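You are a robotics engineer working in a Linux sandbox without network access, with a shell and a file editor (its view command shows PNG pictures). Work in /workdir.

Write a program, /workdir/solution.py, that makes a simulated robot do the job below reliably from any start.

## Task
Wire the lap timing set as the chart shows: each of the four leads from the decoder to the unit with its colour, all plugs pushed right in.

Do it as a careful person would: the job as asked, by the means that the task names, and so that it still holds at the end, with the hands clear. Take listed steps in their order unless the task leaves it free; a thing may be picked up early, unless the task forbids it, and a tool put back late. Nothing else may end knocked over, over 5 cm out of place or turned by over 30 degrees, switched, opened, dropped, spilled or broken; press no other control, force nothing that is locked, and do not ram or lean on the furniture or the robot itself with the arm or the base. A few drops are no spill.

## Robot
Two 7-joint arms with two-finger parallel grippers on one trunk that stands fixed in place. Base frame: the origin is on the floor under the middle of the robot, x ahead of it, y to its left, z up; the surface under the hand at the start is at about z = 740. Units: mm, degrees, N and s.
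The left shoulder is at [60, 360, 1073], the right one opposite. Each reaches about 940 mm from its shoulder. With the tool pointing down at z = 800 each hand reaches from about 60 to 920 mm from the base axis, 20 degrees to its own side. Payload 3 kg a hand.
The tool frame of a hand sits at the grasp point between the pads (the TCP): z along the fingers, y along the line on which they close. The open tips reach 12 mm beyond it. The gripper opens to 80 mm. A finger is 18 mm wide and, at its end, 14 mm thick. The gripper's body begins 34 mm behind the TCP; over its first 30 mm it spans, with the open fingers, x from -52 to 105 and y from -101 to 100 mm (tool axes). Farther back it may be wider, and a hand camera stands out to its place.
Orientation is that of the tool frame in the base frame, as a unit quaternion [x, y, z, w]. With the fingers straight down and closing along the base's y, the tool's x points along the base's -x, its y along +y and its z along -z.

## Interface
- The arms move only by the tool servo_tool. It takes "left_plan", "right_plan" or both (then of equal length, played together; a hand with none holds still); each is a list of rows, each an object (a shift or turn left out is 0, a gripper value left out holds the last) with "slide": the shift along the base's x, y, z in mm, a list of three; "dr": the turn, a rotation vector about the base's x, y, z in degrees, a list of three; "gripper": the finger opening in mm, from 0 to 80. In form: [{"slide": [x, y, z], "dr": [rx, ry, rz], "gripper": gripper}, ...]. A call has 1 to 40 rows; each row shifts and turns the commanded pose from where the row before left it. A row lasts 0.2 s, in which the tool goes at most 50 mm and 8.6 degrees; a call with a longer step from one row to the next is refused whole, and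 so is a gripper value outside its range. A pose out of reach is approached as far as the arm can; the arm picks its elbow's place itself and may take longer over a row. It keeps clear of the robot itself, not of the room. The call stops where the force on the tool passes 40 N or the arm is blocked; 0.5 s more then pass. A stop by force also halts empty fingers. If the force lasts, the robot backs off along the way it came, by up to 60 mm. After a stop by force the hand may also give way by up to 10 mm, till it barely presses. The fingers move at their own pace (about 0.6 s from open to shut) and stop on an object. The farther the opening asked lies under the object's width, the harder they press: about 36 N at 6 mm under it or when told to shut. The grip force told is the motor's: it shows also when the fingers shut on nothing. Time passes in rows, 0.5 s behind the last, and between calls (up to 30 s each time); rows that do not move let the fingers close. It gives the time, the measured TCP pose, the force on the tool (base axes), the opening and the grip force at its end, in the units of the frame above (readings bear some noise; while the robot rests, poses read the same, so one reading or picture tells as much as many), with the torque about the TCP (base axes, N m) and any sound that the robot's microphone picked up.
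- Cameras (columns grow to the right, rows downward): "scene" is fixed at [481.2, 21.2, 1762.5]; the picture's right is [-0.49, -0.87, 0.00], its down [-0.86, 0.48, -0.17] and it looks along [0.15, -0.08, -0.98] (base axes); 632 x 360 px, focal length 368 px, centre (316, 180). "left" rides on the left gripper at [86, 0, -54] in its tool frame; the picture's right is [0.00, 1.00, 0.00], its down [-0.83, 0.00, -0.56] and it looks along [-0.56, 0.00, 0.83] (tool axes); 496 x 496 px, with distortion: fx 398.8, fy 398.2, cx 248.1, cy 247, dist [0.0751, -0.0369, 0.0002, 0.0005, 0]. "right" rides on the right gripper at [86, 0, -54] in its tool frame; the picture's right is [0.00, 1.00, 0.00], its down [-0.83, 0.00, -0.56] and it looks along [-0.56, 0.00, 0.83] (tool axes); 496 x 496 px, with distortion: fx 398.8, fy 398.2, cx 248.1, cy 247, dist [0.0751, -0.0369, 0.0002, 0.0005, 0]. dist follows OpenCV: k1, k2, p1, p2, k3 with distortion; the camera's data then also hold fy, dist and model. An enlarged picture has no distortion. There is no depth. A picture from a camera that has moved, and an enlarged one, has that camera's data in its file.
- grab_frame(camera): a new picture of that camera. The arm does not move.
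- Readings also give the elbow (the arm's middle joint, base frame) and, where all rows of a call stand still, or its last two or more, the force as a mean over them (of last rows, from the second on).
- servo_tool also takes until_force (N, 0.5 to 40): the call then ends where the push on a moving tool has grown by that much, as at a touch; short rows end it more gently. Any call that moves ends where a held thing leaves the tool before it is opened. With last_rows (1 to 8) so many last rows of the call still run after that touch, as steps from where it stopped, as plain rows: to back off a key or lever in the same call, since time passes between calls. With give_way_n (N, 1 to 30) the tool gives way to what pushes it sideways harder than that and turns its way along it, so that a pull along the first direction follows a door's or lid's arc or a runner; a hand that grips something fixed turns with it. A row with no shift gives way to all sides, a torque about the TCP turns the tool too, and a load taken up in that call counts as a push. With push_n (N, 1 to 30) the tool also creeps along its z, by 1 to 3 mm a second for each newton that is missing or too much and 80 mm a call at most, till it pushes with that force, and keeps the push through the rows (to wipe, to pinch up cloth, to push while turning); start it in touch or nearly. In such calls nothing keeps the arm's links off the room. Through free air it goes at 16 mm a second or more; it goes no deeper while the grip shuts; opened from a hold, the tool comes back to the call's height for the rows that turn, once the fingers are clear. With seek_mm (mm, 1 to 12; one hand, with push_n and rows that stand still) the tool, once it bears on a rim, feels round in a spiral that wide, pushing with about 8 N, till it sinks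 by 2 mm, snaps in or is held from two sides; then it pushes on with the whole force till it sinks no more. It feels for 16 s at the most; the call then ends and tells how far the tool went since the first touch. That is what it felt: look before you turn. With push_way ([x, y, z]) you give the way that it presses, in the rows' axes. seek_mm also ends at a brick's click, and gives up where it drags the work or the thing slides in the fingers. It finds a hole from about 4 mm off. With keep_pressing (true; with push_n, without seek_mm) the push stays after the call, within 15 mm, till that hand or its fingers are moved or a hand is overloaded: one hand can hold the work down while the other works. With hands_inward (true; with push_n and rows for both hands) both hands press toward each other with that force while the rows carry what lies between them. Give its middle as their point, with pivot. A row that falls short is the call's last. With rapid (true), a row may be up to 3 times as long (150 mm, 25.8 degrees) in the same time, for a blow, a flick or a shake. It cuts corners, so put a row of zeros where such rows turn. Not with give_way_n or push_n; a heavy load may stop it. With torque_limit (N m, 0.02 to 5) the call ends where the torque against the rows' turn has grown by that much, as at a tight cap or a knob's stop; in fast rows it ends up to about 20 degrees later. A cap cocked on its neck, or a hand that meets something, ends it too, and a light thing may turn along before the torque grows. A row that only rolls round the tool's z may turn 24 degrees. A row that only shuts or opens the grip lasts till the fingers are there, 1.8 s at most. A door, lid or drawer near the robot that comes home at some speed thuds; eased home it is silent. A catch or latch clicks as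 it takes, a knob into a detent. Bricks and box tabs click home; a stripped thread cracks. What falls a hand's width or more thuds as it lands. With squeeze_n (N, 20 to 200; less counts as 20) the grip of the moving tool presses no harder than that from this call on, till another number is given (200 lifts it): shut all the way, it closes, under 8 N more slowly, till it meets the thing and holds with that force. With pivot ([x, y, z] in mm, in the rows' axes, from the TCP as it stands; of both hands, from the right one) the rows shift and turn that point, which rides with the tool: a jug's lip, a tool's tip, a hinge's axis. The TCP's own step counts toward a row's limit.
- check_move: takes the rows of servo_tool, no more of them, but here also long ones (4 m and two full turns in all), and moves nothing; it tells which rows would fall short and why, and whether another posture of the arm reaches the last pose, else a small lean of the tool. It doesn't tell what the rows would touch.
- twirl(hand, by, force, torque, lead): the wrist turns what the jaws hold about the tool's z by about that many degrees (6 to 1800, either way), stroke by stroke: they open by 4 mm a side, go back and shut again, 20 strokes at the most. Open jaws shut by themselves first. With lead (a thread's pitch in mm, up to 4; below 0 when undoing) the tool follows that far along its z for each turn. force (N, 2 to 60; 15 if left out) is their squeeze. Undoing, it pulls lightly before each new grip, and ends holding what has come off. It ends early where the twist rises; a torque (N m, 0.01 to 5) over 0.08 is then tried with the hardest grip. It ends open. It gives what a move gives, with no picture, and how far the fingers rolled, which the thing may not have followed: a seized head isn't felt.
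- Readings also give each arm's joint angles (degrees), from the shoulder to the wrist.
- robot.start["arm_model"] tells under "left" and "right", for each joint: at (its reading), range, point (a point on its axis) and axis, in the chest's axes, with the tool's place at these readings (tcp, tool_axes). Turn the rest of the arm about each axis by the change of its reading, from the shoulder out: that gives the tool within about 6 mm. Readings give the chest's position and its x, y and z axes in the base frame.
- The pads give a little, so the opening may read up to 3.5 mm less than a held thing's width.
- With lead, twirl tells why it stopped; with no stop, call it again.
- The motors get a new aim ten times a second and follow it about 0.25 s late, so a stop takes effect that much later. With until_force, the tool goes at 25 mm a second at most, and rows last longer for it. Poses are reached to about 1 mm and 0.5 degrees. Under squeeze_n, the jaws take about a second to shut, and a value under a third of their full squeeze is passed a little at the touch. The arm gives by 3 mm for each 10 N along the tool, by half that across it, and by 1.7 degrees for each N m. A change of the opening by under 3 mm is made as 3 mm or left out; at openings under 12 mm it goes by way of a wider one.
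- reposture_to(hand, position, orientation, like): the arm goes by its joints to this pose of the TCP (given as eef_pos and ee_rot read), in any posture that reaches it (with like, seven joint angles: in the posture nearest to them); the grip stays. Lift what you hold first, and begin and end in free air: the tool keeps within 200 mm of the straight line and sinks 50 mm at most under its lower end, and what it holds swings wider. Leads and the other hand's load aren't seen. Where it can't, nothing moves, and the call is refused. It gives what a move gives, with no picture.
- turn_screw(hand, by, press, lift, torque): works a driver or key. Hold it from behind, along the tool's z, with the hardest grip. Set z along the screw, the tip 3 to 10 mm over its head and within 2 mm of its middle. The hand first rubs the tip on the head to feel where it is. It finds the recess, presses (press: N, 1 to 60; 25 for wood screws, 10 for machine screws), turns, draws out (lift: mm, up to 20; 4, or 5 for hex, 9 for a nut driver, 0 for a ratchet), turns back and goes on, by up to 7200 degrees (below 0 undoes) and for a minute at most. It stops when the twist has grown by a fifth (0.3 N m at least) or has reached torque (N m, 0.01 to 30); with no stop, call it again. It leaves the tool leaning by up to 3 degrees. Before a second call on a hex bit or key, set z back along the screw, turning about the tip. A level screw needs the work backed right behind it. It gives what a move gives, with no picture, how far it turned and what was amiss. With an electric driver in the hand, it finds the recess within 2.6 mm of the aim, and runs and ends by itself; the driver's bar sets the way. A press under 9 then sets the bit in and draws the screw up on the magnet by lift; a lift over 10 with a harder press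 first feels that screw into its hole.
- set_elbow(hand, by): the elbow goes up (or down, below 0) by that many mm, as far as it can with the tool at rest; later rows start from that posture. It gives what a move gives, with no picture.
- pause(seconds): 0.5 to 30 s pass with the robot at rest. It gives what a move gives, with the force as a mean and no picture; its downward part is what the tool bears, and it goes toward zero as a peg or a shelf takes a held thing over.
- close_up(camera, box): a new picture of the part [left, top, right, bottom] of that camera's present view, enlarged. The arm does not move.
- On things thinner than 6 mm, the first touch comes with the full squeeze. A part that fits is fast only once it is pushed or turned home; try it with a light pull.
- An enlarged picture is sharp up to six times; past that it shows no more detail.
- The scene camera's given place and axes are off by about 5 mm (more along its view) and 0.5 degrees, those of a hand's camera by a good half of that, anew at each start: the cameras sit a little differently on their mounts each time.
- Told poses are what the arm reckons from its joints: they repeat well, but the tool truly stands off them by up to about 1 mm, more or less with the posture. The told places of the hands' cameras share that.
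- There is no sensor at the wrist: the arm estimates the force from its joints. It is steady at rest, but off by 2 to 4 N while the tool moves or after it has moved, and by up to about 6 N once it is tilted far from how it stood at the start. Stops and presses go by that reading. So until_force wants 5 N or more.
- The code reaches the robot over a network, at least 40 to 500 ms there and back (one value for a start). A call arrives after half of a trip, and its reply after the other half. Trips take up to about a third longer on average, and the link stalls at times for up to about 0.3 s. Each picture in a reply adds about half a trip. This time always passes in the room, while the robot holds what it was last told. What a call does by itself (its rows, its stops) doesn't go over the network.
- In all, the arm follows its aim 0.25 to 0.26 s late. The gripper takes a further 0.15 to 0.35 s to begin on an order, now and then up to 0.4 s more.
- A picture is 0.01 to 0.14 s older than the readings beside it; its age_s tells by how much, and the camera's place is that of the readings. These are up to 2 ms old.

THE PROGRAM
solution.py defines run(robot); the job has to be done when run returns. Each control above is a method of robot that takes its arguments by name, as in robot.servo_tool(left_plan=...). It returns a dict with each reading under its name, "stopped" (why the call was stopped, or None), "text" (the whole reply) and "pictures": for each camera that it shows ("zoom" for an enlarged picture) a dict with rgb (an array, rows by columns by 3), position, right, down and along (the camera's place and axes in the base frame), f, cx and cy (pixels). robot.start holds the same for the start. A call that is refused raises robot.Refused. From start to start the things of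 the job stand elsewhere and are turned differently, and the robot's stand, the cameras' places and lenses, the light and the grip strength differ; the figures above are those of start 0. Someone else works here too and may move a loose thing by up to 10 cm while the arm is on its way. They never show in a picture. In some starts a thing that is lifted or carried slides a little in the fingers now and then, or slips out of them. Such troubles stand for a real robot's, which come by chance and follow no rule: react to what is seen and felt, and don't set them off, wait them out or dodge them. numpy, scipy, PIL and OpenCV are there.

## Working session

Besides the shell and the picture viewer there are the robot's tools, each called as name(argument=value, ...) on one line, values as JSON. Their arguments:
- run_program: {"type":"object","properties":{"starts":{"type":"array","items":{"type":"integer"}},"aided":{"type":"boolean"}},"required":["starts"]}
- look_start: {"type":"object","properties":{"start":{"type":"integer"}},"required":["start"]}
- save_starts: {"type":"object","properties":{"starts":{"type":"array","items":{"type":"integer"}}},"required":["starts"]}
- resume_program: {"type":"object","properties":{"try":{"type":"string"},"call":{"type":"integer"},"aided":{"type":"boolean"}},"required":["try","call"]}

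Start 0 reads:
time: 0.0
left_eef_pos: [509.0, 216.8, 1059.2]
left_ee_rot: [-0.001, 1.0, 0.0, 0.0]
left_wrist_force: [0.0, 0.0, 0.0]
left_torque: [0.0, 0.0, 0.0]
left_finger_gap: 80.1
left_gripper_force: 0.0
left_joint angles: [10.7, -12.3, 6.8, 134.2, 1.7, 58.1, 16.4]
left_elbow: [71.1, 347.8, 1399.0]
right_eef_pos: [657.8, -231.0, 1007.1]
right_ee_rot: [0.0, 1.0, 0.0, 0.0]
right_wrist_force: [0.0, 0.0, 0.0]
right_torque: [0.0, 0.0, 0.0]
right_finger_gap: 80.1
right_gripper_force: 0.0
right_joint angles: [7.7, 14.4, 4.8, 109.4, -1.4, 56.3, 13.1]
right_elbow: [216.0, -332.1, 1359.1]
chest position: [0.1, -0.1, 1073.0]
chest axes: [[1.0, 0.0004, 0.0], [-0.0004, 1.0, 0.0], [0.0, 0.0, 1.0]]
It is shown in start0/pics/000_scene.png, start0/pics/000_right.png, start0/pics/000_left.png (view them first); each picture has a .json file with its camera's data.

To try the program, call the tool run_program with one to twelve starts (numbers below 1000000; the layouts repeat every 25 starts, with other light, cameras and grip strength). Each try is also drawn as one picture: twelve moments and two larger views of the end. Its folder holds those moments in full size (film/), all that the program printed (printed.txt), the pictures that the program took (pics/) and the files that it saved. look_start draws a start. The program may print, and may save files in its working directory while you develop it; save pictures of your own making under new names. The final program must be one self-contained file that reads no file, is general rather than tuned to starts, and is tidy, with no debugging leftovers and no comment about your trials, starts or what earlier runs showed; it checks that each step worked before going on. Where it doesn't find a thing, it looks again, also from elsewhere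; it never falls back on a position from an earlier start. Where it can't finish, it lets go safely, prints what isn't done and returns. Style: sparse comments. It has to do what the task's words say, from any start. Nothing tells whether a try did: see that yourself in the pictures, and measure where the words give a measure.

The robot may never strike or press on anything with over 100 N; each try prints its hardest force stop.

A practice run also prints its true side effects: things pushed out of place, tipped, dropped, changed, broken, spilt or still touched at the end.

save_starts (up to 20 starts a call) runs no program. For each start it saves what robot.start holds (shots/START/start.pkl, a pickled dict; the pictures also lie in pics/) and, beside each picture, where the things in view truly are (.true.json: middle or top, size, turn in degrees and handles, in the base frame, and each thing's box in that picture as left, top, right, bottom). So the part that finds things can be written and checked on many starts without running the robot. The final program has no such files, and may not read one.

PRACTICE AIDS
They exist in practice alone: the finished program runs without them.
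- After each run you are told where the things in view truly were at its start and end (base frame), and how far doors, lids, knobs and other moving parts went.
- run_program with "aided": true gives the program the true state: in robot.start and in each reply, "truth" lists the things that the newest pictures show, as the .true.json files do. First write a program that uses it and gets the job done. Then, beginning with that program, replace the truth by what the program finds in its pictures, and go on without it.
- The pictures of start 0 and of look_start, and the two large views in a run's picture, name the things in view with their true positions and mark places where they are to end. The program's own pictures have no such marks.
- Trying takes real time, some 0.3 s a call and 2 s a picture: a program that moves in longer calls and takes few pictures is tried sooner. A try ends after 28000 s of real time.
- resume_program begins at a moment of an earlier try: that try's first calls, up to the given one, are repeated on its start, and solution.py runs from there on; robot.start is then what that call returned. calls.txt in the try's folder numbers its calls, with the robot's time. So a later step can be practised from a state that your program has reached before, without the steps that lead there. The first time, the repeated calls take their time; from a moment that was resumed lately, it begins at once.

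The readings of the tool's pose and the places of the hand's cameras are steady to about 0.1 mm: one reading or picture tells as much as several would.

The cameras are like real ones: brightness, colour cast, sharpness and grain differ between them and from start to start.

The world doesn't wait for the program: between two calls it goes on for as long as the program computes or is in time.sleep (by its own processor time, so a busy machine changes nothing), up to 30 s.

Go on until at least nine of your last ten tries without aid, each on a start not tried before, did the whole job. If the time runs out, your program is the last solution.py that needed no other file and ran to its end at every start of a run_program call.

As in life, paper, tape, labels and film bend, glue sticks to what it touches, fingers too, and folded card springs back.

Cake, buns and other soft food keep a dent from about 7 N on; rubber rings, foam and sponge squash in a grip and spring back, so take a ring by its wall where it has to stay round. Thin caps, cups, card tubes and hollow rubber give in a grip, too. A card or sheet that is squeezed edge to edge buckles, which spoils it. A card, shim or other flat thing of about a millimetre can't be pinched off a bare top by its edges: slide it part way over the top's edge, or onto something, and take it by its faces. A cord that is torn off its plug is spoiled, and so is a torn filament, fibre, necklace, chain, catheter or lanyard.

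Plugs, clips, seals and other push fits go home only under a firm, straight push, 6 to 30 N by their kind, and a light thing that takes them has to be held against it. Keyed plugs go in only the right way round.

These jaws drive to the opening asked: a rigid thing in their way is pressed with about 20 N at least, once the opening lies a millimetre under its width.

```bash
cd /workdir; ls -laR . | head -50; for f in start0/pics/*.json; do echo $f; cat $f; echo; done; nproc; free -g; python3 -V
```

```text
.:
total 16
drwxr-xr-x  4 agent agent 4096 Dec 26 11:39 .
drwxr-xr-x 22 root  root  4096 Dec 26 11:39 ..
drwxr-xr-x  2 agent agent 4096 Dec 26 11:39 pics
drwxr-xr-x  3 agent agent 4096 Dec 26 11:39 start0

./pics:
total 8
drwxr-xr-x 2 agent agent 4096 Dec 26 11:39 .
drwxr-xr-x 4 agent agent 4096 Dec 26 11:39 ..

./start0:
total 12
drwxr-xr-x 3 agent agent 4096 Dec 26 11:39 .
drwxr-xr-x 4 agent agent 4096 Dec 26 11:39 ..
drwxr-xr-x 2 agent agent 4096 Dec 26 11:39 pics

./start0/pics:
total 896
drwxr-xr-x 2 agent agent   4096 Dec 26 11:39 .
drwxr-xr-x 3 agent agent   4096 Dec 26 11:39 ..
-rw-r--r-- 1 agent agent    273 Jan  1  1970 000_left.json
-rw-r--r-- 1 agent agent 259405 Jan  1  1970 000_left.png
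-rw-r--r-- 1 agent agent    273 Jan  1  1970 000_right.json
-rw-r--r-- 1 agent agent 267538 Jan  1  1970 000_right.png
-rw-r--r-- 1 agent agent    196 Jan  1  1970 000_scene.json
-rw-r--r-- 1 agent agent 362327 Jan  1  1970 000_scene.png
start0/pics/000_left.json
{"position": [422.7, 217.5, 1113.4], "right": [-0.0006, 1.0, -0.0015], "down": [0.8266, 0.0013, 0.5628], "along": [0.5629, -0.0009, -0.8266], "f": 398.8, "cx": 248.1, "cy": 247.0, "fy": 398.2, "dist": [0.0751, -0.0369, 0.0002, 0.0005, 0], "model": "radial", "age_s": 0.118}
start0/pics/000_right.json
{"position": [571.4, -231.8, 1061.4], "right": [-0.0001, 1.0, -0.0016], "down": [0.8271, 0.001, 0.5621], "along": [0.5621, -0.0013, -0.8271], "f": 398.8, "cx": 248.1, "cy": 247.0, "fy": 398.2, "dist": [0.0751, -0.0369, 0.0002, 0.0005, 0], "model": "radial", "age_s": 0.115}
start0/pics/000_scene.json
{"position": [481.2, 21.2, 1762.5], "right": [-0.4879, -0.8729, 0.0], "down": [-0.8596, 0.4804, -0.1739], "along": [0.1518, -0.0848, -0.9848], "f": 367.5, "cx": 316.0, "cy": 180.0, "age_s": 0.137}
2
               total        used        free      shared  buff/cache   available
Mem:               3           0           3           0           0           3
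Swap:              0           0           0
Python 3.13.15
```

View /workdir/start0/pics/000_scene.png

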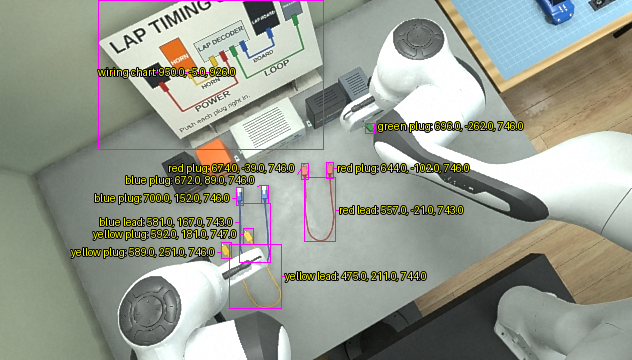

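View /workdir/start0/pics/000_right.png

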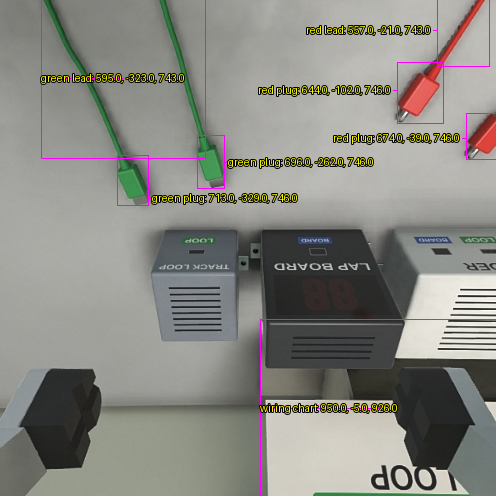

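View /workdir/start0/pics/000_left.png

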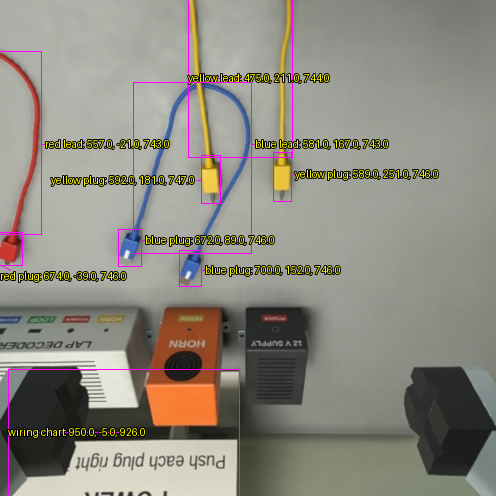

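save_starts(starts=[0,1,2,3,4,5,6,7,8,9,10,11])

```text
shots/0: start.pkl, pics/000_scene.true.json, pics/000_right.true.json, pics/000_left.true.json
shots/1: start.pkl, pics/000_scene.true.json, pics/000_right.true.json, pics/000_left.true.json
shots/2: start.pkl, pics/000_scene.true.json, pics/000_right.true.json, pics/000_left.true.json
shots/3: start.pkl, pics/000_scene.true.json, pics/000_right.true.json, pics/000_left.true.json
shots/4: start.pkl, pics/000_scene.true.json, pics/000_right.true.json, pics/000_left.true.json
shots/5: start.pkl, pics/000_scene.true.json, pics/000_right.true.json, pics/000_left.true.json
shots/6: start.pkl, pics/000_scene.true.json, pics/000_right.true.json, pics/000_left.true.json
shots/7: start.pkl, pics/000_scene.true.json, pics/000_right.true.json, pics/000_left.true.json
shots/8: start.pkl, pics/000_scene.true.json, pics/000_right.true.json, pics/000_left.true.json
shots/9: start.pkl, pics/000_scene.true.json, pics/000_right.true.json, pics/000_left.true.json
shots/10: start.pkl, pics/000_scene.true.json, pics/000_right.true.json, pics/000_left.true.json
shots/11: start.pkl, pics/000_scene.true.json, pics/000_right.true.json, pics/000_left.true.json
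```

look_start(start=1)

```text
time: 0.0
left_eef_pos: [662.7, 183.1, 1035.5]
left_ee_rot: [0.001, 1.0, 0.0, -0.001]
left_wrist_force: [0.0, 0.0, 0.0]
left_torque: [0.0, 0.0, 0.0]
left_finger_gap: 80.1
left_gripper_force: 0.1
left_joint angles: [12.1, 15.6, 4.7, 103.2, -1.4, 61.3, 17.2]
left_elbow: [219.0, 319.2, 1354.8]
right_eef_pos: [612.0, -270.9, 1077.5]
right_ee_rot: [-0.001, 1.0, 0.0, 0.0]
right_wrist_force: [0.0, 0.0, 0.0]
right_torque: [0.0, 0.0, 0.0]
right_finger_gap: 80.1
right_gripper_force: 0.0
right_joint angles: [5.3, 1.6, 3.9, 115.5, -0.1, 62.8, 9.2]
right_elbow: [151.0, -346.0, 1386.7]
chest position: [-0.1, 0.0, 1073.0]
chest axes: [[1.0, 0.0004, 0.0], [-0.0004, 1.0, 0.0], [0.0, 0.0, 1.0]]
pictures: runs/002_start1/pics/000_scene.png, runs/002_start1/pics/000_right.png, runs/002_start1/pics/000_left.png
```

```bash
cd /workdir; ls -R shots/0 runs; cat shots/0/pics/000_scene.true.json; echo; cat shots/0/pics/000_left.true.json; python3 -c "
import pickle
d=pickle.load(open('shots/0/start.pkl','rb'))
for k,v in d.items():
    if k=='pictures':
        for c,p in v.items(): print(c,{a:(b if a!='rgb' else b.shape) for a,b in p.items()})
    else: print(k,repr(v))
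"
```

```text
runs:
002_start1

runs/002_start1:
pics

runs/002_start1/pics:
000_left.json
000_left.png
000_right.json
000_right.png
000_scene.json
000_scene.png

shots/0:
pics
start.pkl

shots/0/pics:
000_left.json
000_left.png
000_left.true.json
000_right.json
000_right.png
000_right.true.json
000_scene.json
000_scene.png
000_scene.true.json
{"time_s": 0.0, "things": [{"name": "red lead", "centre": [557.0, -21.0, 743.0], "corners": [[483.0, -5.0, 742.0], [625.0, -93.0, 746.0], [656.0, -30.0, 746.0], [503.0, 30.0, 742.0]], "top_z": 746.0, "box": [304, 177, 335, 241]}, {"name": "red plug", "centre": [674.0, -39.0, 746.0], "size": [16.0, 13.0, 46.0], "yaw": -116.0, "tilt": 90, "foot_top_z": [740.0, 753.0], "box": [301, 163, 308, 179]}, {"name": "red plug", "centre": [644.0, -102.0, 746.0], "size": [16.0, 13.0, 46.0], "yaw": -116.0, "tilt": 90, "foot_top_z": [740.0, 753.0], "box": [326, 162, 333, 178]}, {"name": "yellow lead", "centre": [475.0, 211.0, 744.0], "corners": [[411.0, 237.0, 742.0], [407.0, 181.0, 742.0], [569.0, 180.0, 747.0], [566.0, 250.0, 746.0]], "top_z": 747.0, "box": [229, 244, 281, 308]}, {"name": "yellow plug", "centre": [589.0, 251.0, 746.0], "size": [16.0, 13.0, 50.0], "yaw": -88.0, "tilt": 90, "foot_top_z": [740.0, 753.0], "box": [221, 242, 231, 258]}, {"name": "yellow plug", "centre": [592.0, 181.0, 747.0], "size": [16.0, 13.0, 50.0], "yaw": -88.0, "tilt": 89, "foot_top_z": [740.0, 754.0], "box": [243, 228, 253, 244]}, {"name": "blue lead", "centre": [581.0, 167.0, 743.0], "corners": [[506.0, 170.0, 742.0], [651.0, 98.0, 746.0], [680.0, 162.0, 746.0], [531.0, 215.0, 742.0]], "top_z": 746.0, "box": [239, 203, 270, 262]}, {"name": "blue plug", "centre": [700.0, 152.0, 746.0], "size": [16.0, 13.0, 49.0], "yaw": -114.0, "tilt": 90, "foot_top_z": [740.0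, 753.0], "box": [236, 187, 243, 205]}, {"name": "blue plug", "centre": [672.0, 89.0, 746.0], "size": [16.0, 13.0, 49.0], "yaw": -114.0, "tilt": 90, "foot_top_z": [740.0, 753.0], "box": [261, 185, 268, 203]}, {"name": "green lead", "centre": [595.0, -323.0, 743.0], "corners": [[522.0, -313.0, 742.0], [540.0, -365.0, 742.0], [693.0, -334.0, 746.0], [676.0, -267.0, 746.0]], "top_z": 746.0}, {"name": "green plug", "centre": [696.0, -262.0, 746.0], "size": [16.0, 13.0, 45.0], "yaw": -76.0, "tilt": 90, "foot_top_z": [740.0, 753.0], "box": [365, 123, 374, 133]}, {"name": "green plug", "centre": [713.0, -329.0, 746.0], "size": [16.0, 13.0, 45.0], "yaw": -76.0, "tilt": 90, "foot_top_z": [740.0, 753.0]}, {"name": "wiring chart", "centre": [950.0, -5.0, 926.0], "size": [420.0, 131.0, 372.0], "yaw": -90.0, "tilt": 0, "foot_top_z": [740.0, 1112.0], "box": [98, 0, 323, 149]}]}
{"time_s": 0.0, "things": [{"name": "red lead", "centre": [557.0, -21.0, 743.0], "corners": [[483.0, -5.0, 742.0], [625.0, -93.0, 746.0], [656.0, -30.0, 746.0], [503.0, 30.0, 742.0]], "top_z": 746.0, "box": [-5, 51, 41, 234]}, {"name": "red plug", "centre": [674.0, -39.0, 746.0], "size": [16.0, 13.0, 46.0], "yaw": -116.0, "tilt": 90, "foot_top_z": [740.0, 753.0], "box": [-2, 232, 22, 265]}, {"name": "red plug", "centre": [644.0, -102.0, 746.0], "size": [16.0, 13.0, 46.0], "yaw": -116.0, "tilt": 90, "foot_top_z": [740.0, 753.0]}, {"name": "yellow lead", "centre": [475.0, 211.0, 744.0], "corners": [[411.0, 237.0, 742.0], [407.0, 181.0, 742.0], [569.0, 180.0, 747.0], [566.0, 250.0, 746.0]], "top_z": 747.0, "box": [188, -4, 292, 157]}, {"name": "yellow plug", "centre": [589.0, 251.0, 746.0], "size": [16.0, 13.0, 50.0], "yaw": -88.0, "tilt": 90, "foot_top_z": [740.0, 753.0], "box": [273, 152, 291, 201]}, {"name": "yellow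 plug", "centre": [592.0, 181.0, 747.0], "size": [16.0, 13.0, 50.0], "yaw": -88.0, "tilt": 89, "foot_top_z": [740.0, 754.0], "box": [201, 155, 220, 203]}, {"name": "blue lead", "centre": [581.0, 167.0, 743.0], "corners": [[506.0, 170.0, 742.0], [651.0, 98.0, 746.0], [680.0, 162.0, 746.0], [531.0, 215.0, 742.0]], "top_z": 746.0, "box": [133, 82, 251, 253]}, {"name": "blue plug", "centre": [700.0, 152.0, 746.0], "size": [16.0, 13.0, 49.0], "yaw": -114.0, "tilt": 90, "foot_top_z": [740.0, 753.0], "box": [179, 250, 201, 286]}, {"name": "blue plug", "centre": [672.0, 89.0, 746.0], "size": [16.0, 13.0, 49.0], "yaw": -114.0, "tilt": 90, "foot_top_z": [740.0, 753.0], "box": [118, 229, 141, 266]}, {"name": "green lead", "centre": [595.0, -323.0, 743.0], "corners": [[522.0, -313.0, 742.0], [540.0, -365.0, 742.0], [693.0, -334.0, 746.0], [676.0, -267.0, 746.0]], "top_z": 746.0}, {"name": "green plug", "centre": [696.0, -262.0, 746.0], "size": [16.0, 13.0, 45.0], "yaw": -76.0, "tilt": 90, "foot_top_z": [740.0, 753.0]}, {"name": "green plug", "centre": [713.0, -329.0, 746.0], "size": [16.0, 13.0, 45.0], "yaw": -76.0, "tilt": 90, "foot_top_z": [740.0, 753.0]}, {"name": "wiring chart", "centre": [950.0, -5.0, 926.0], "size": [420.0, 131.0, 372.0], "yaw": -90.0, "tilt": 0, "foot_top_z": [740.0, 1112.0], "box": [8, 369, 239, 501]}]}stopped None
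text 'time: 0.0\nleft_eef_pos: [509.0, 216.8, 1059.2]\nleft_ee_rot: [-0.001, 1.0, 0.0, 0.0]\nleft_wrist_force: [0.0, 0.0, 0.0]\nleft_torque: [0.0, 0.0, 0.0]\nleft_finger_gap: 80.1\nleft_gripper_force: 0.0\nleft_joint angles: [10.7, -12.3, 6.8, 134.2, 1.7, 58.1, 16.4]\nleft_elbow: [71.1, 347.8, 1399.0]\nright_eef_pos: [657.8, -231.0, 1007.1]\nright_ee_rot: [0.0, 1.0, 0.0, 0.0]\nright_wrist_force: [0.0, 0.0, 0.0]\nright_torque: [0.0, 0.0, 0.0]\nright_finger_gap: 80.1\nright_gripper_force: 0.0\nright_joint angles: [7.7, 14.4, 4.8, 109.4, -1.4, 56.3, 13.1]\nright_elbow: [216.0, -332.1, 1359.1]\nchest position: [0.1, -0.1, 1073.0]\nchest axes: [[1.0, 0.0004, 0.0], [-0.0004, 1.0, 0.0], [0.0, 0.0, 1.0]]'
time 0.0
left_eef_pos [509.0, 216.8, 1059.2]
left_ee_rot [-0.001, 1.0, 0.0, 0.0]
left_wrist_force [0.0, 0.0, 0.0]
left_torque [0.0, 0.0, 0.0]
left_finger_gap 80.1
left_gripper_force 0.0
left_joint angles [10.7, -12.3, 6.8, 134.2, 1.7, 58.1, 16.4]
left_elbow [71.1, 347.8, 1399.0]
right_eef_pos [657.8, -231.0, 1007.1]
right_ee_rot [0.0, 1.0, 0.0, 0.0]
right_wrist_force [0.0, 0.0, 0.0]
right_torque [0.0, 0.0, 0.0]
right_finger_gap 80.1
right_gripper_force 0.0
right_joint angles [7.7, 14.4, 4.8, 109.4, -1.4, 56.3, 13.1]
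right_elbow [216.0, -332.1, 1359.1]
chest position [0.1, -0.1, 1073.0]
chest axes [[1.0, 0.0004, 0.0], [-0.0004, 1.0, 0.0], [0.0, 0.0, 1.0]]
scene {'position': array([ 481.2,   21.2, 1762.5]), 'right': array([-0.4879, -0.8729,  0.    ]), 'down': array([-0.8596,  0.4804, -0.1739]), 'along': array([ 0.1518, -0.0848, -0.9848]), 'f': 367.5, 'cx': 316.0, 'cy': 180.0, 'age_s': 0.137, 'rgb': (360, 632, 3)}
right {'position': array([ 571.4, -231.8, 1061.4]), 'right': array([-1.0e-04,  1.0e+00, -1.6e-03]), 'down': array([0.8271, 0.001 , 0.5621]), 'along': array([ 0.5621, -0.0013, -0.8271]), 'f': 398.8, 'cx': 248.1, 'cy': 247.0, 'fy': 398.2, 'dist': array([ 0.0751, -0.0369,  0.0002,  0.0005,  0.    ]), 'model': 'radial', 'age_s': 0.115, 'rgb': (496, 496, 3)}
left {'position': array([ 422.7,  217.5, 1113.4]), 'right': array([-6.0e-04,  1.0e+00, -1.5e-03]), 'down': array([0.8266, 0.0013, 0.5628]), 'along': array([ 0.5629, -0.0009, -0.8266]), 'f': 398.8, 'cx': 248.1, 'cy': 247.0, 'fy': 398.2, 'dist': array([ 0.0751, -0.0369,  0.0002,  0.0005,  0.    ]), 'model': 'radial', 'age_s': 0.118, 'rgb': (496, 496, 3)}
arm_model {'left': {'at': [10.66, -12.3, 6.78, 134.15, 1.66, 58.07, 16.45], 'range': [[-164.0, 164.0], [-99.0, 99.0], [-164.0, 164.0], [6.0, 174.0], [-164.0, 164.0], [-33.0, 179.0], [-209.0, 119.0]], 'point': [[60.0, 360.0, 0.0], [60.0, 360.0, 0.0], [-6.1, 372.5, 308.8], [70.7, 348.1, 326.2], [424.5, 241.4, 193.1], [424.5, 241.4, 193.1], [508.9, 216.6, 86.1]], 'axis': [[0.0, 0.0, -1.0], [0.185, 0.9827, 0.0], [0.2093, -0.0394, -0.9771], [0.2971, 0.9545, 0.0251], [-0.8142, 0.2395, 0.5289], [0.2825, 0.9593, 0.0005], [-0.0001, -0.0005, 1.0]], 'slides': [False, False, False, False, False, False, False], 'tcp': [509.0, 216.7, -13.9], 'tool_axes': [[-1.0, -0.0007, -0.0001], [-0.0007, 1.0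, 0.0005], [0.0001, 0.0005, -1.0]]}, 'right': {'at': [7.66, 14.4, 4.81, 109.38, -1.42, 56.31, 13.1], 'range': [[-164.0, 164.0], [-99.0, 99.0], [-164.0, 164.0], [6.0, 174.0], [-164.0, 164.0], [-33.0, 179.0], [-209.0, 119.0]], 'point': [[60.0, -360.0, 0.0], [60.0, -360.0, 0.0], [137.9, -349.5, 306.1], [215.9, -332.1, 285.6], [572.0, -251.2, 141.1], [572.0, -251.2, 141.1], [657.7, -231.2, 34.0]], 'axis': [[0.0, 0.0, 1.0], [-0.1333, 0.9911, 0.0], [0.2464, 0.0331, 0.9686], [-0.2133, 0.9768, 0.0208], [0.8101, 0.1887, -0.5551], [-0.2268, 0.9739, 0.0002], [-0.0005, 0.0001, -1.0]], 'slides': [False, False, False, False, False, False, False], 'tcp': [657.6, -231.2, -66.0], 'tool_axes': [[-1.0, -0.0001, 0.0005], [-0.0001, 1.0, 0.0001], [-0.0005, 0.0001, -1.0]]}}
```

save_starts(starts=[12,13,14,15,16,17,18,19,20,21,22,23,24])

```text
shots/12: start.pkl, pics/000_scene.true.json, pics/000_right.true.json, pics/000_left.true.json
shots/13: start.pkl, pics/000_scene.true.json, pics/000_right.true.json, pics/000_left.true.json
shots/14: start.pkl, pics/000_scene.true.json, pics/000_right.true.json, pics/000_left.true.json
shots/15: start.pkl, pics/000_scene.true.json, pics/000_right.true.json, pics/000_left.true.json
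shots/16: start.pkl, pics/000_scene.true.json, pics/000_right.true.json, pics/000_left.true.json
shots/17: start.pkl, pics/000_scene.true.json, pics/000_right.true.json, pics/000_left.true.json
shots/18: start.pkl, pics/000_scene.true.json, pics/000_right.true.json, pics/000_left.true.json
shots/19: start.pkl, pics/000_scene.true.json, pics/000_right.true.json, pics/000_left.true.json
shots/20: start.pkl, pics/000_scene.true.json, pics/000_right.true.json, pics/000_left.true.json
shots/21: start.pkl, pics/000_scene.true.json, pics/000_right.true.json, pics/000_left.true.json
shots/22: start.pkl, pics/000_scene.true.json, pics/000_right.true.json, pics/000_left.true.json
shots/23: start.pkl, pics/000_scene.true.json, pics/000_right.true.json, pics/000_left.true.json
shots/24: start.pkl, pics/000_scene.true.json, pics/000_right.true.json, pics/000_left.true.json
```

```bash
cd /workdir; mkdir -p v; cat > mont.py <<'E'
import pickle, numpy as np, cv2
def load(i): return pickle.load(open(f'shots/{i}/start.pkl','rb'))
for g in range(3):
    ims=[]
    for i in range(g*9,min(25,g*9+9)):
        im=load(i)['pictures']['scene']['rgb'].copy()
        cv2.putText(im,str(i),(5,25),0,0.9,(255,0,0),2)
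        ims.append(im)
    while len(ims)<9: ims.append(ims[0]*0)
    ims=[cv2.resize(m,(632,360)) for m in ims]
    M=np.vstack([np.hstack(ims[r*3:r*3+3]) for r in range(3)])
    cv2.imwrite(f'v/scenes{g}.png',M[...,::-1])
E
python3 mont.py
```

```text
(no output)
```

View /workdir/v/scenes0.png

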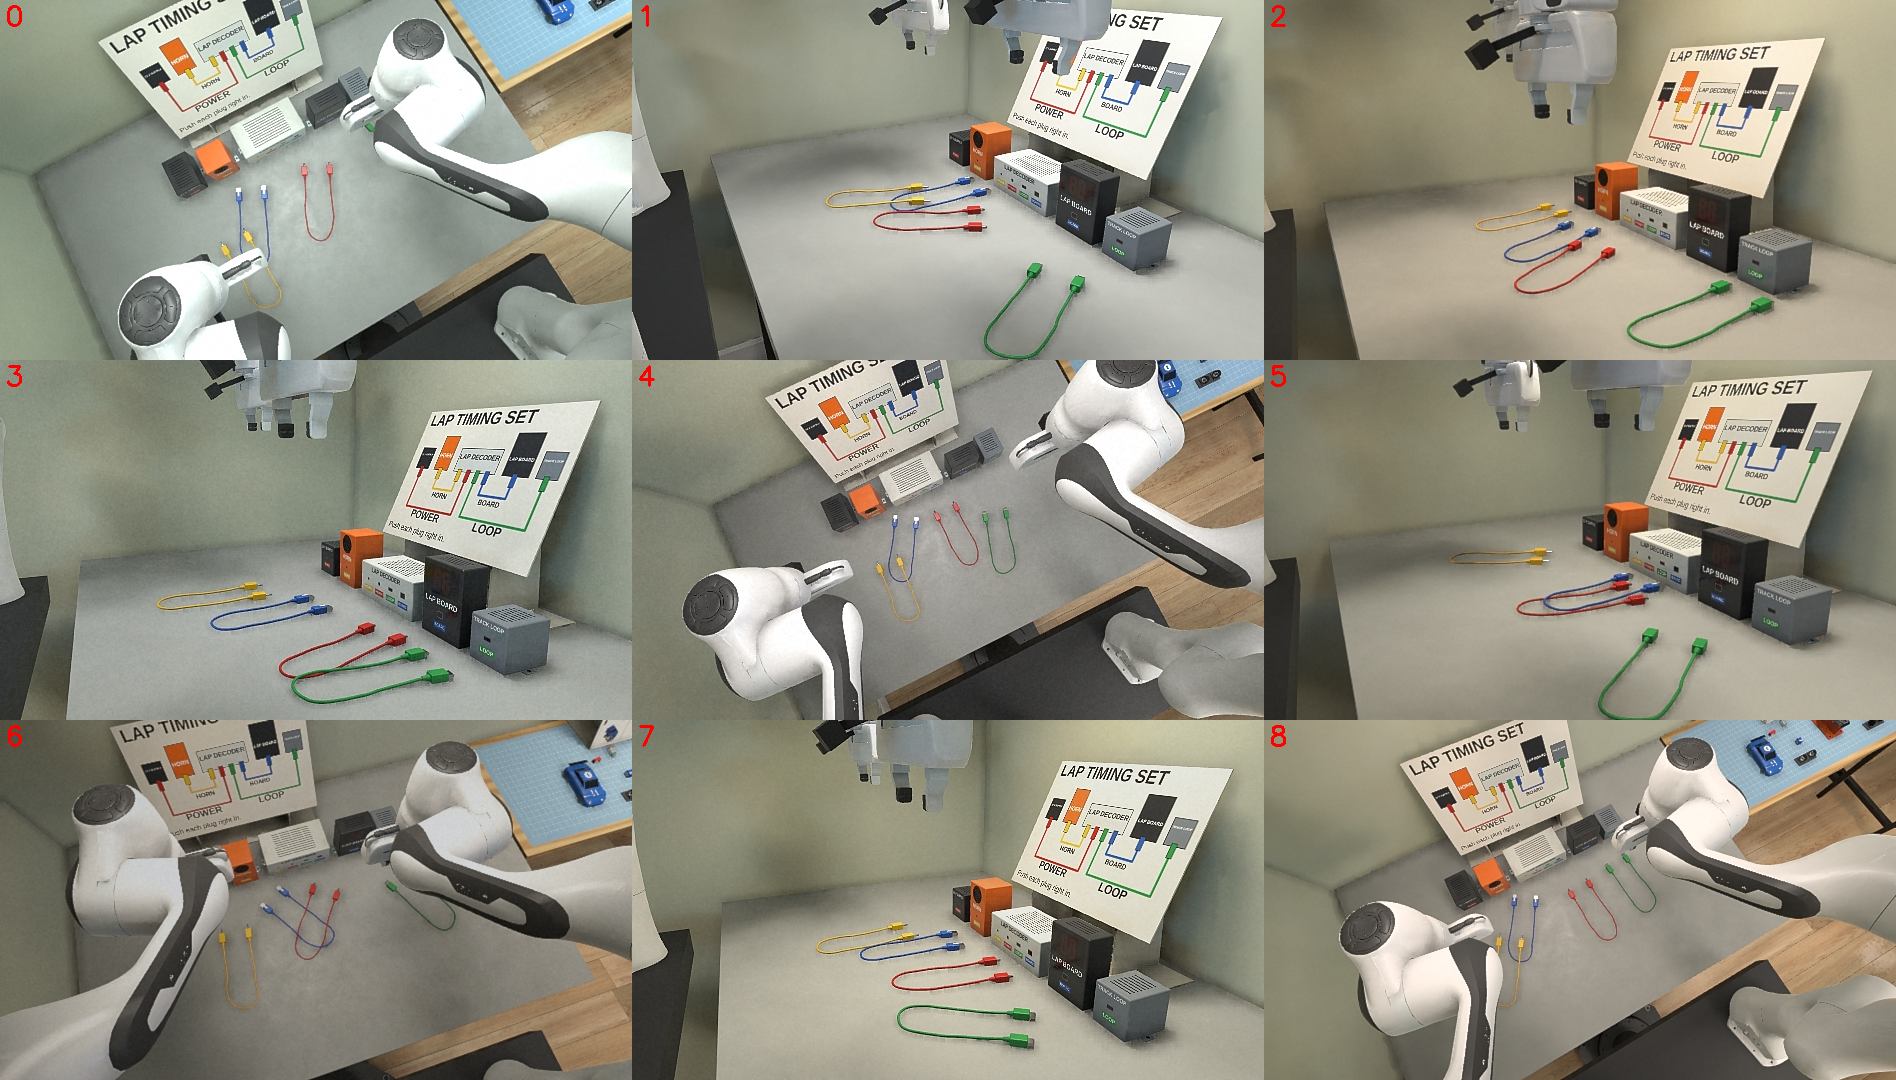

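View /workdir/v/scenes1.png

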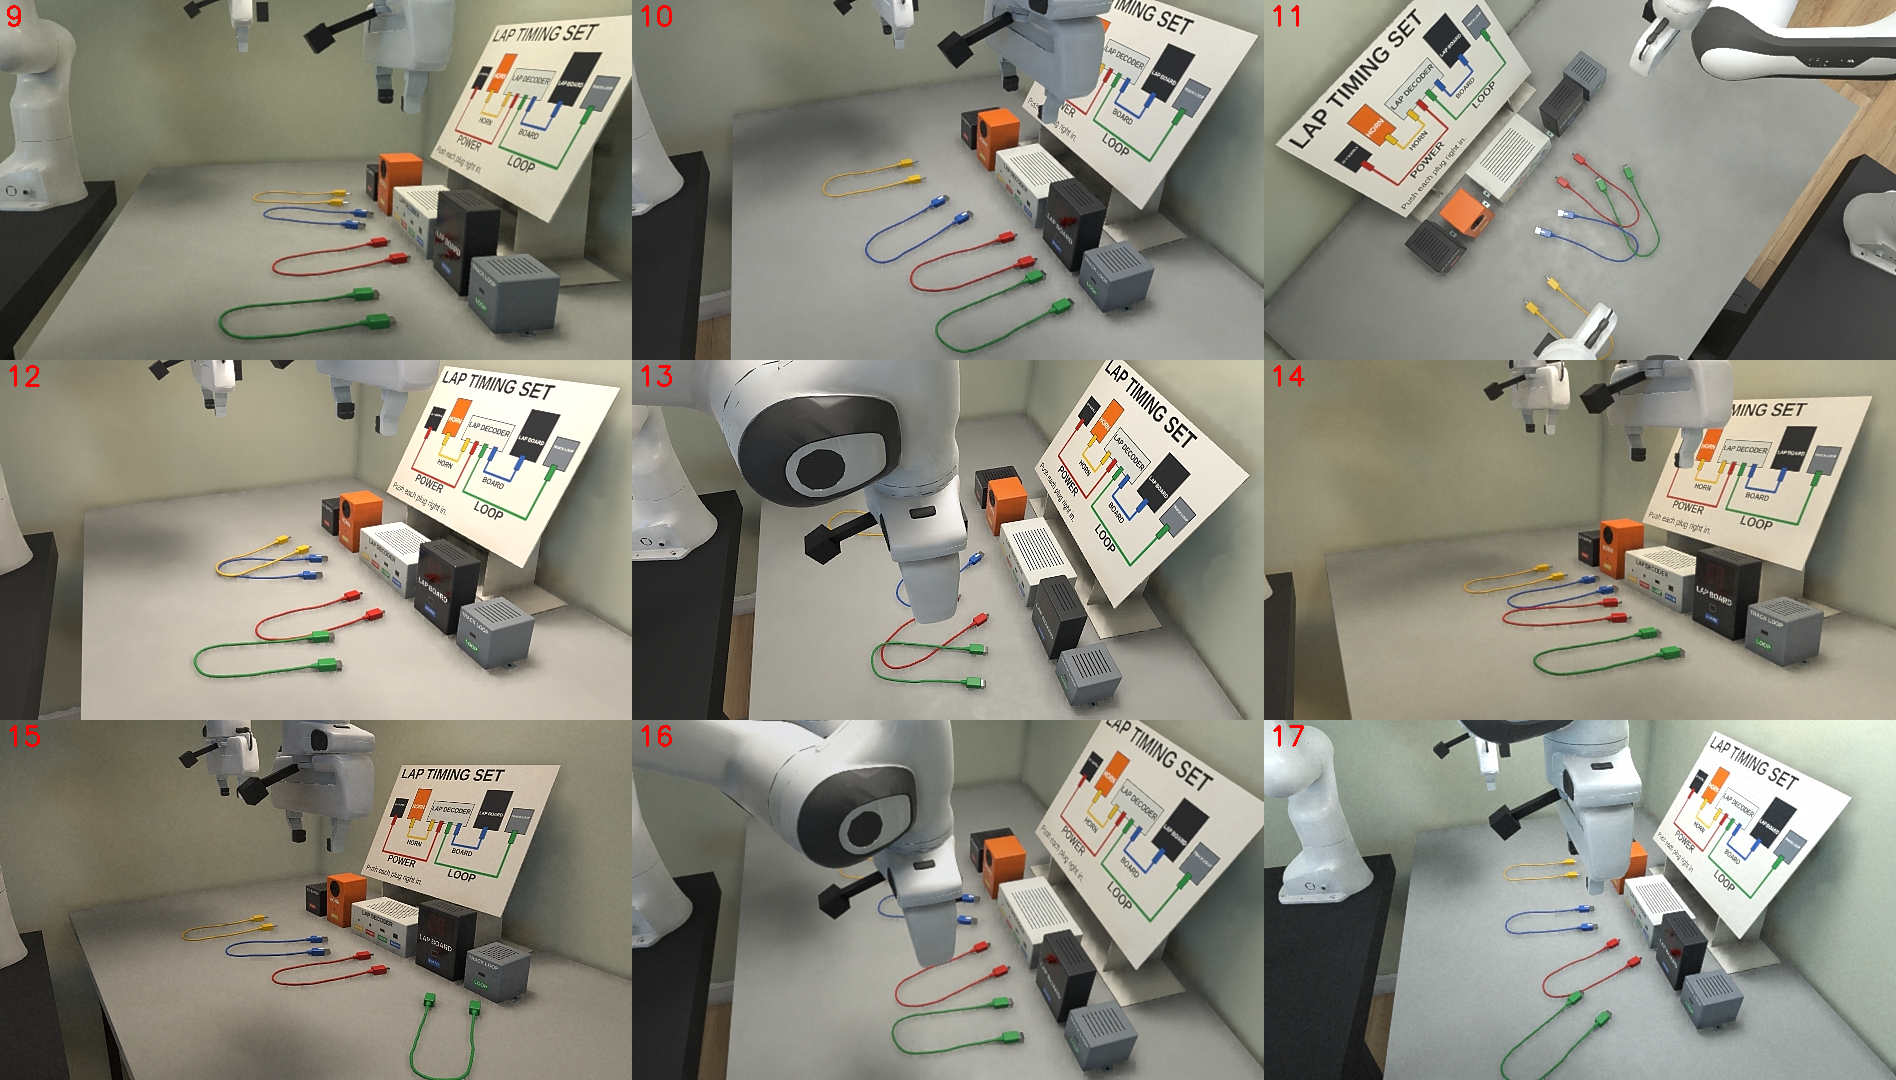

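```bash
cd /workdir; cat > truth.py <<'E'
import json, pickle, numpy as np
def things(i):
    out={}
    for c in ('scene','left','right'):
        for t in json.load(open(f'shots/{i}/pics/000_{c}.true.json'))['things']:
            out[(t['name'],tuple(t['centre']))]=t
    return list(out.values())
if __name__=='__main__':
  for i in range(25):
    T=things(i)
    d=pickle.load(open(f'shots/{i}/start.pkl','rb'))
    s=f'{i:2d} '
    for col in ('yellow','blue','red','green'):
        s+=col[0].upper()+' '+' '.join('(%d,%d,%d|%d,%d)'%(*t['centre'],t['yaw']+90,t['tilt']) for t in T if t['name']==col+' plug')+' '
    print(s)
    print('     ',[(t['name'],t['centre'],t.get('yaw')) for t in T if 'plug' not in t['name'] and 'lead' not in t['name']], d['left_eef_pos'],d['right_eef_pos'],d['chest position'],d['pictures']['scene']['position'], d['pictures']['left']['f'])
E
python3 truth.py
```

```text
 0 Y (589,251,746|2,90) (592,181,747|2,89) B (700,152,746|-24,90) (672,89,746|-24,90) R (674,-39,746|-26,90) (644,-102,746|-26,90) G (696,-262,746|14,90) (713,-329,746|14,90) 
      [('wiring chart', [950.0, -5.0, 926.0], -90.0)] [509.0, 216.8, 1059.2] [657.8, -231.0, 1007.1] [0.1, -0.1, 1073.0] [ 481.2   21.2 1762.5] 398.8
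 1 Y (608,100,746|-24,90) (579,37,747|-27,88) B (717,78,746|-2,90) (714,8,746|-3,90) R (656,-56,746|-24,90) (620,-116,746|-31,90) G (625,-283,746|29,90) (658,-345,746|29,90) 
      [('wiring chart', [950.0, -55.0, 926.0], -90.0)] [662.7, 183.1, 1035.5] [612.0, -270.9, 1077.5] [-0.1, 0.0, 1073.0] [ 188.9 -777.1 1184.8] 398.8
 2 Y (684,175,746|7,90) (693,106,746|7,90) B (654,22,746|22,90) (681,-43,746|22,90) R (614,-94,746|28,90) (647,-156,746|28,90) G (711,-358,746|5,90) (718,-428,746|5,90) 
      [] [627.4, 177.0, 1091.9] [476.1, -305.7, 1010.4] [0.2, -0.2, 1072.9] [ 203.3 -845.1 1050.7] 398.8
 3 Y (567,206,746|-2,90) (564,136,746|-2,90) B (633,84,746|5,90) (639,14,746|5,90) R (671,-100,746|17,90) (693,-160,746|12,90) G (687,-215,746|0,90) (676,-282,746|-7,90) 
      [] [606.4, 254.9, 1080.1] [503.8, -227.6, 1066.8] [0.0, 0.2, 1073.2] [ 286.6 -767.1 1055.6] 398.8
 4 Y (602,267,746|-3,90) (594,198,747|-4,88) B (718,157,746|-32,90) (681,98,746|-32,90) R (673,23,746|1,90) (674,-47,746|1,90) G (599,-119,746|-16,90) (580,-186,746|-16,90) 
      [] [590.8, 336.9, 1102.1] [634.2, -239.3, 1115.2] [-0.2, -0.3, 1073.0] [ 506.6   67.4 1748.8] 398.8
 5 Y (645,256,746|-30,90) (610,196,746|-30,90) B (709,24,746|4,90) (726,-48,746|0,90) R (682,-15,746|-2,90) (669,-83,746|-9,90) G (609,-202,746|34,90) (649,-259,746|34,90) 
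      [] [572.1, 214.3, 1026.3] [550.8, -207.3, 1044.0] [0.1, -0.0, 1073.0] [ 225.  -715.4 1057.9] 398.8
 6 Y (627,201,746|-6,90) (620,132,746|-6,90) B (670,66,746|35,90) (706,10,746|34,90) R (688,-69,747|-33,88) (651,-127,747|-37,89) G (629,-284,746|26,90) (660,-346,746|26,90) 
      [('wiring chart', [955.0, 63.0, 926.0], -91.0)] [610.2, 198.8, 1077.0] [589.3, -245.2, 1025.2] [0.1, 0.1, 1072.9] [ 279.5   49.8 1728.9] 398.8
 7 Y (608,296,746|1,90) (609,226,746|1,90) B (693,205,746|-13,90) (677,137,746|-13,90) R (712,45,746|-11,90) (699,-24,746|-11,90) G (666,-141,746|-36,90) (625,-198,746|-36,90) 
      [] [577.3, 369.0, 1079.6] [489.5, -167.7, 1093.4] [-0.2, 0.0, 1073.0] [ 305.3 -677.6 1149.2] 398.8
 8 Y (620,224,746|-33,90) (582,166,747|-33,88) B (715,126,746|-32,90) (678,67,746|-32,90) R (646,-49,746|4,90) (650,-119,746|4,90) G (662,-205,746|5,90) (668,-275,746|5,90) 
      [] [576.0, 267.5, 1067.4] [604.5, -242.4, 1057.9] [0.2, -0.1, 1073.0] [ 391.5   64.9 1730. ] 398.8
 9 Y (704,273,746|-17,90) (683,206,746|-17,90) B (715,127,746|-28,90) (683,66,746|-28,90) R (707,-25,746|9,90) (718,-95,746|9,90) G (634,-199,746|0,90) (635,-269,746|0,90) 
      [('wiring chart', [950.0, -5.0, 926.0], -90.0)] [492.6, 234.2, 1072.6] [660.7, -228.3, 1014.2] [0.0, -0.1, 1072.9] [ 474.  -794.7 1074.4] 398.8
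10 Y (605,257,746|-2,90) (602,187,746|-2,90) B (623,93,746|21,90) (648,28,746|21,90) R (702,-53,746|2,90) (705,-123,746|2,90) G (701,-159,746|8,90) (710,-229,746|8,90) 
      [('wiring chart', [950.0, 45.0, 926.0], -90.0)] [603.5, 305.1, 1024.8] [645.6, -180.2, 1087.9] [-0.2, -0.1, 1073.1] [ 375.2 -650.5 1331. ] 398.8
11 Y (568,274,746|-4,90) (563,204,746|-4,90) B (647,127,746|21,90) (632,62,746|27,90) R (689,9,746|0,90) (693,-60,746|-2,90) G (612,-41,746|-25,90) (580,-104,746|-29,90) 
      [] [458.0, 264.3, 1007.1] [649.2, -258.0, 1059.6] [0.1, 0.1, 1073.1] [ 517.8  153.8 1754.5] 398.8
12 Y (646,230,746|20,90) (670,162,747|21,88) B (679,112,746|-22,90) (640,48,746|-19,90) R (679,-55,746|5,90) (685,-125,746|5,90) G (576,-149,746|-16,90) (557,-217,746|-16,90) 
      [] [509.0, 200.8, 1054.6] [573.4, -267.6, 1108.2] [-0.1, -0.1, 1073.1] [ 317.3 -744.8 1198.4] 398.8
13 Y (588,279,746|-20,90) (564,214,746|-20,90) B (666,164,746|31,90) (702,105,746|31,90) R (623,8,746|17,90) (665,-54,746|23,90) G (639,-116,747|-18,89) (615,-180,746|-19,90) 
      [] [496.9, 314.6, 1090.1] [525.3, -213.6, 1110.6] [-0.0, 0.1, 1072.9] [ 478.2 -549.1 1498. ] 398.8
14 Y (657,248,746|2,90) (660,178,746|2,90) B (708,130,746|0,90) (708,60,746|0,90) R (677,-2,746|-21,90) (652,-68,746|-21,90) G (660,-140,746|-9,90) (648,-210,746|-9,90) 
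      [('wiring chart', [952.0, -17.0, 926.0], -89.0)] [631.7, 203.5, 1056.2] [607.5, -216.5, 1032.6] [-0.0, -0.0, 1072.9] [ 219.4 -718.6 1079.5] 398.8
15 Y (624,277,746|-9,90) (614,207,746|-9,90) B (668,78,746|-30,90) (633,18,746|-30,90) R (697,-48,746|-14,90) (680,-116,746|-14,90) G (676,-247,746|36,90) (716,-304,746|36,90) 
      [] [558.1, 243.2, 1059.2] [500.2, -177.7, 1017.3] [-0.1, 0.0, 1072.9] [ 157.9 -702.2 1113. ] 398.8
16 Y (649,380,746|-25,90) (619,317,746|-25,90) B (716,229,746|-23,90) (689,164,746|-23,90) R (695,82,746|13,90) (710,14,746|13,90) G (685,-55,746|-6,90) (678,-124,746|-6,90) 
      [] [472.5, 233.2, 1025.6] [539.0, -108.3, 1016.5] [-0.2, -0.0, 1073.1] [ 462.1 -532.8 1431.6] 398.8
17 Y (680,301,746|-9,90) (670,232,746|-9,90) B (661,76,746|-9,90) (650,7,746|-9,90) R (688,-62,746|21,90) (714,-127,746|21,90) G (569,-189,746|32,90) (605,-248,746|32,90) 
      [] [477.8, 248.8, 1036.7] [563.6, -262.4, 1096.6] [-0.2, -0.2, 1073.0] [ 446.  -680.6 1360.4] 398.8
18 Y (682,207,746|22,90) (708,142,746|22,90) B (633,-30,746|23,90) (649,-98,746|23,90) R (714,-205,746|-4,90) (709,-274,746|-4,90) G (595,-196,746|-16,90) (576,-261,746|-19,90) 
      [('wiring chart', [950.0, -105.0, 926.0], -90.0)] [637.4, 144.6, 1039.3] [481.3, -247.8, 1057.2] [0.2, 0.2, 1072.9] [ 309.9 -720.5 1374.6] 398.8
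19 Y (586,150,746|20,90) (603,88,747|19,89) B (710,89,746|-12,90) (695,20,746|-10,90) R (675,-31,746|29,90) (709,-92,746|29,90) G (596,-200,746|6,90) (603,-269,746|6,90) 
      [('wiring chart', [950.0, -5.0, 926.0], -90.0)] [634.0, 264.4, 1041.8] [589.0, -189.4, 1038.8] [-0.1, 0.1, 1073.0] [ 317.9 -742.  1157.6] 398.8
20 Y (601,212,746|5,90) (608,142,746|5,90) B (658,102,746|-7,90) (650,33,746|-7,90) R (701,-31,746|-25,90) (672,-94,746|-25,90) G (668,-186,746|-1,90) (667,-256,746|-1,90) 
      [] [530.2, 222.2, 1115.1] [531.6, -289.5, 1079.6] [0.1, -0.0, 1073.0] [ 172.9 -712.9 1105. ] 398.8
21 Y (603,235,746|18,90) (625,169,746|18,90) B (678,85,746|1,90) (679,15,746|1,90) R (628,-25,746|4,90) (633,-94,746|4,90) G (703,-124,746|-3,90) (700,-194,746|-3,90) 
      [] [551.9, 270.7, 1036.8] [559.2, -258.5, 1081.6] [0.1, -0.0, 1072.9] [ 295.3 -715.4 1199.9] 398.8
22 Y (584,168,746|-1,90) (583,98,746|-1,90) B (700,82,746|-11,90) (687,13,746|-11,90) R (683,-46,746|-4,90) (678,-116,746|-4,90) G (589,-191,746|18,90) (611,-257,746|18,90) 
      [('wiring chart', [951.0, -45.0, 926.0], -90.0)] [583.4, 202.3, 1049.8] [615.8, -285.9, 1027.6] [-0.0, -0.0, 1072.8] [ 489.1 -830.2 1099. ] 398.8
23 Y (713,255,746|6,90) (721,185,746|6,90) B (648,72,746|-22,90) (622,7,746|-22,90) R (675,-72,746|-24,90) (647,-136,746|-24,90) G (583,-97,746|-7,90) (574,-167,746|-7,90) 
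      [('wiring chart', [950.0, -5.0, 926.0], -90.0)] [543.4, 236.3, 1107.6] [594.9, -210.9, 1049.3] [0.0, -0.1, 1073.0] [ 434.8  -30.7 1733.7] 398.8
24 Y (638,175,746|-16,90) (621,103,747|-20,88) B (688,22,746|-39,90) (645,-33,746|-38,90) R (720,-140,746|-1,90) (718,-210,746|-1,90) G (659,-357,746|34,90) (697,-416,746|34,90) 
      [] [500.7, 148.6, 1077.4] [516.2, -395.4, 1024.9] [0.1, -0.0, 1073.0] [ 382.5 -921.5 1068.5] 398.8
```

```bash
cd /workdir; cat > lib0.py <<'E'
import pickle
import numpy as np, cv2
from scipy.spatial.transform import Rotation as Rot

def ori(yaw=0.0, tilt=0.0, flip=False):
    R = Rot.from_euler('z', yaw, degrees=True) * Rot.from_euler('y', -tilt, degrees=True) * Rot.from_quat([0, 1, 0, 0])
    return R * Rot.from_euler('z', 180, degrees=True) if flip else R

class Bot:
    def __init__(s, robot):
        s.r = robot; s.last = robot.start; s.n = 0
    def pose(s, h):
        return np.array(s.last[h + '_eef_pos'], float), Rot.from_quat(s.last[h + '_ee_rot'])
    def move(s, h, p=None, R=None, grip=None, step=40., rstep=8., **kw):
        p0, R0 = s.pose(h)
        d = np.zeros(3) if p is None else np.array(p, float) - p0
        w = np.zeros(3) if R is None else (R * R0.inv()).as_rotvec(degrees=True)
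        n = int(max(1, np.ceil(np.linalg.norm(d) / step), np.ceil(np.linalg.norm(w) / rstep)))
        row = dict(slide=list(map(float, d / n)), dr=list(map(float, w / n)))
        if grip is not None: row['gripper'] = float(grip)
        s.last = s.r.servo_tool(**{h + '_plan': [row] * n}, **kw)
        p1, R1 = s.pose(h)
        print(h, 't', s.last['time'], 'at', p1, 'err', None if p is None else np.round(p1 - p, 1), None if R is None else np.round((R1 * R.inv()).as_rotvec(degrees=True), 1), 'F', s.last[h + '_wrist_force'], 'gap', s.last[h + '_finger_gap'], s.last['stopped'], list(s.last.get('pictures', {})))
        return s.last
    def snap(s, cam, name=None, box=None):
        r = s.r.grab_frame(camera=cam) if box is None else s.r.close_up(camera=cam, box=box)
        p = list(r['pictures'].values())[0] if box is None else r['pictures']['zoom']
        if name: pickle.dump(r, open(name + '.pkl', 'wb'))
        return p
E
cat lib0.py > solution.py; cat >> solution.py <<'E'

def run(robot):
    b = Bot(robot)
    r = b.move('left', [640, 130, 900], ori())
    print(r['text'])
    p = b.snap('left', 'a0')
    b.snap('left', 'a1', [0, 150, 248, 398])
    b.move('right', [600, -300, 1000], ori())
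    b.move('left', [720, 0, 840], ori(0, 15))
    b.snap('left', 'a2')
    b.snap('left', 'a3', [124, 124, 372, 372])
    b.snap('scene', 'a4')
    b.move('left', [720, 160, 840], ori(0, 15))
    b.snap('left', 'a5')
    b.move('left', [640, 130, 1000], ori())
    b.move('right', [720, -200, 840], ori(0, 15))
    r = robot.grab_frame(camera='right'); print(r['text']); print(r.keys())
    b.snap('right', 'a6')
E
```

```text
(no output)
```

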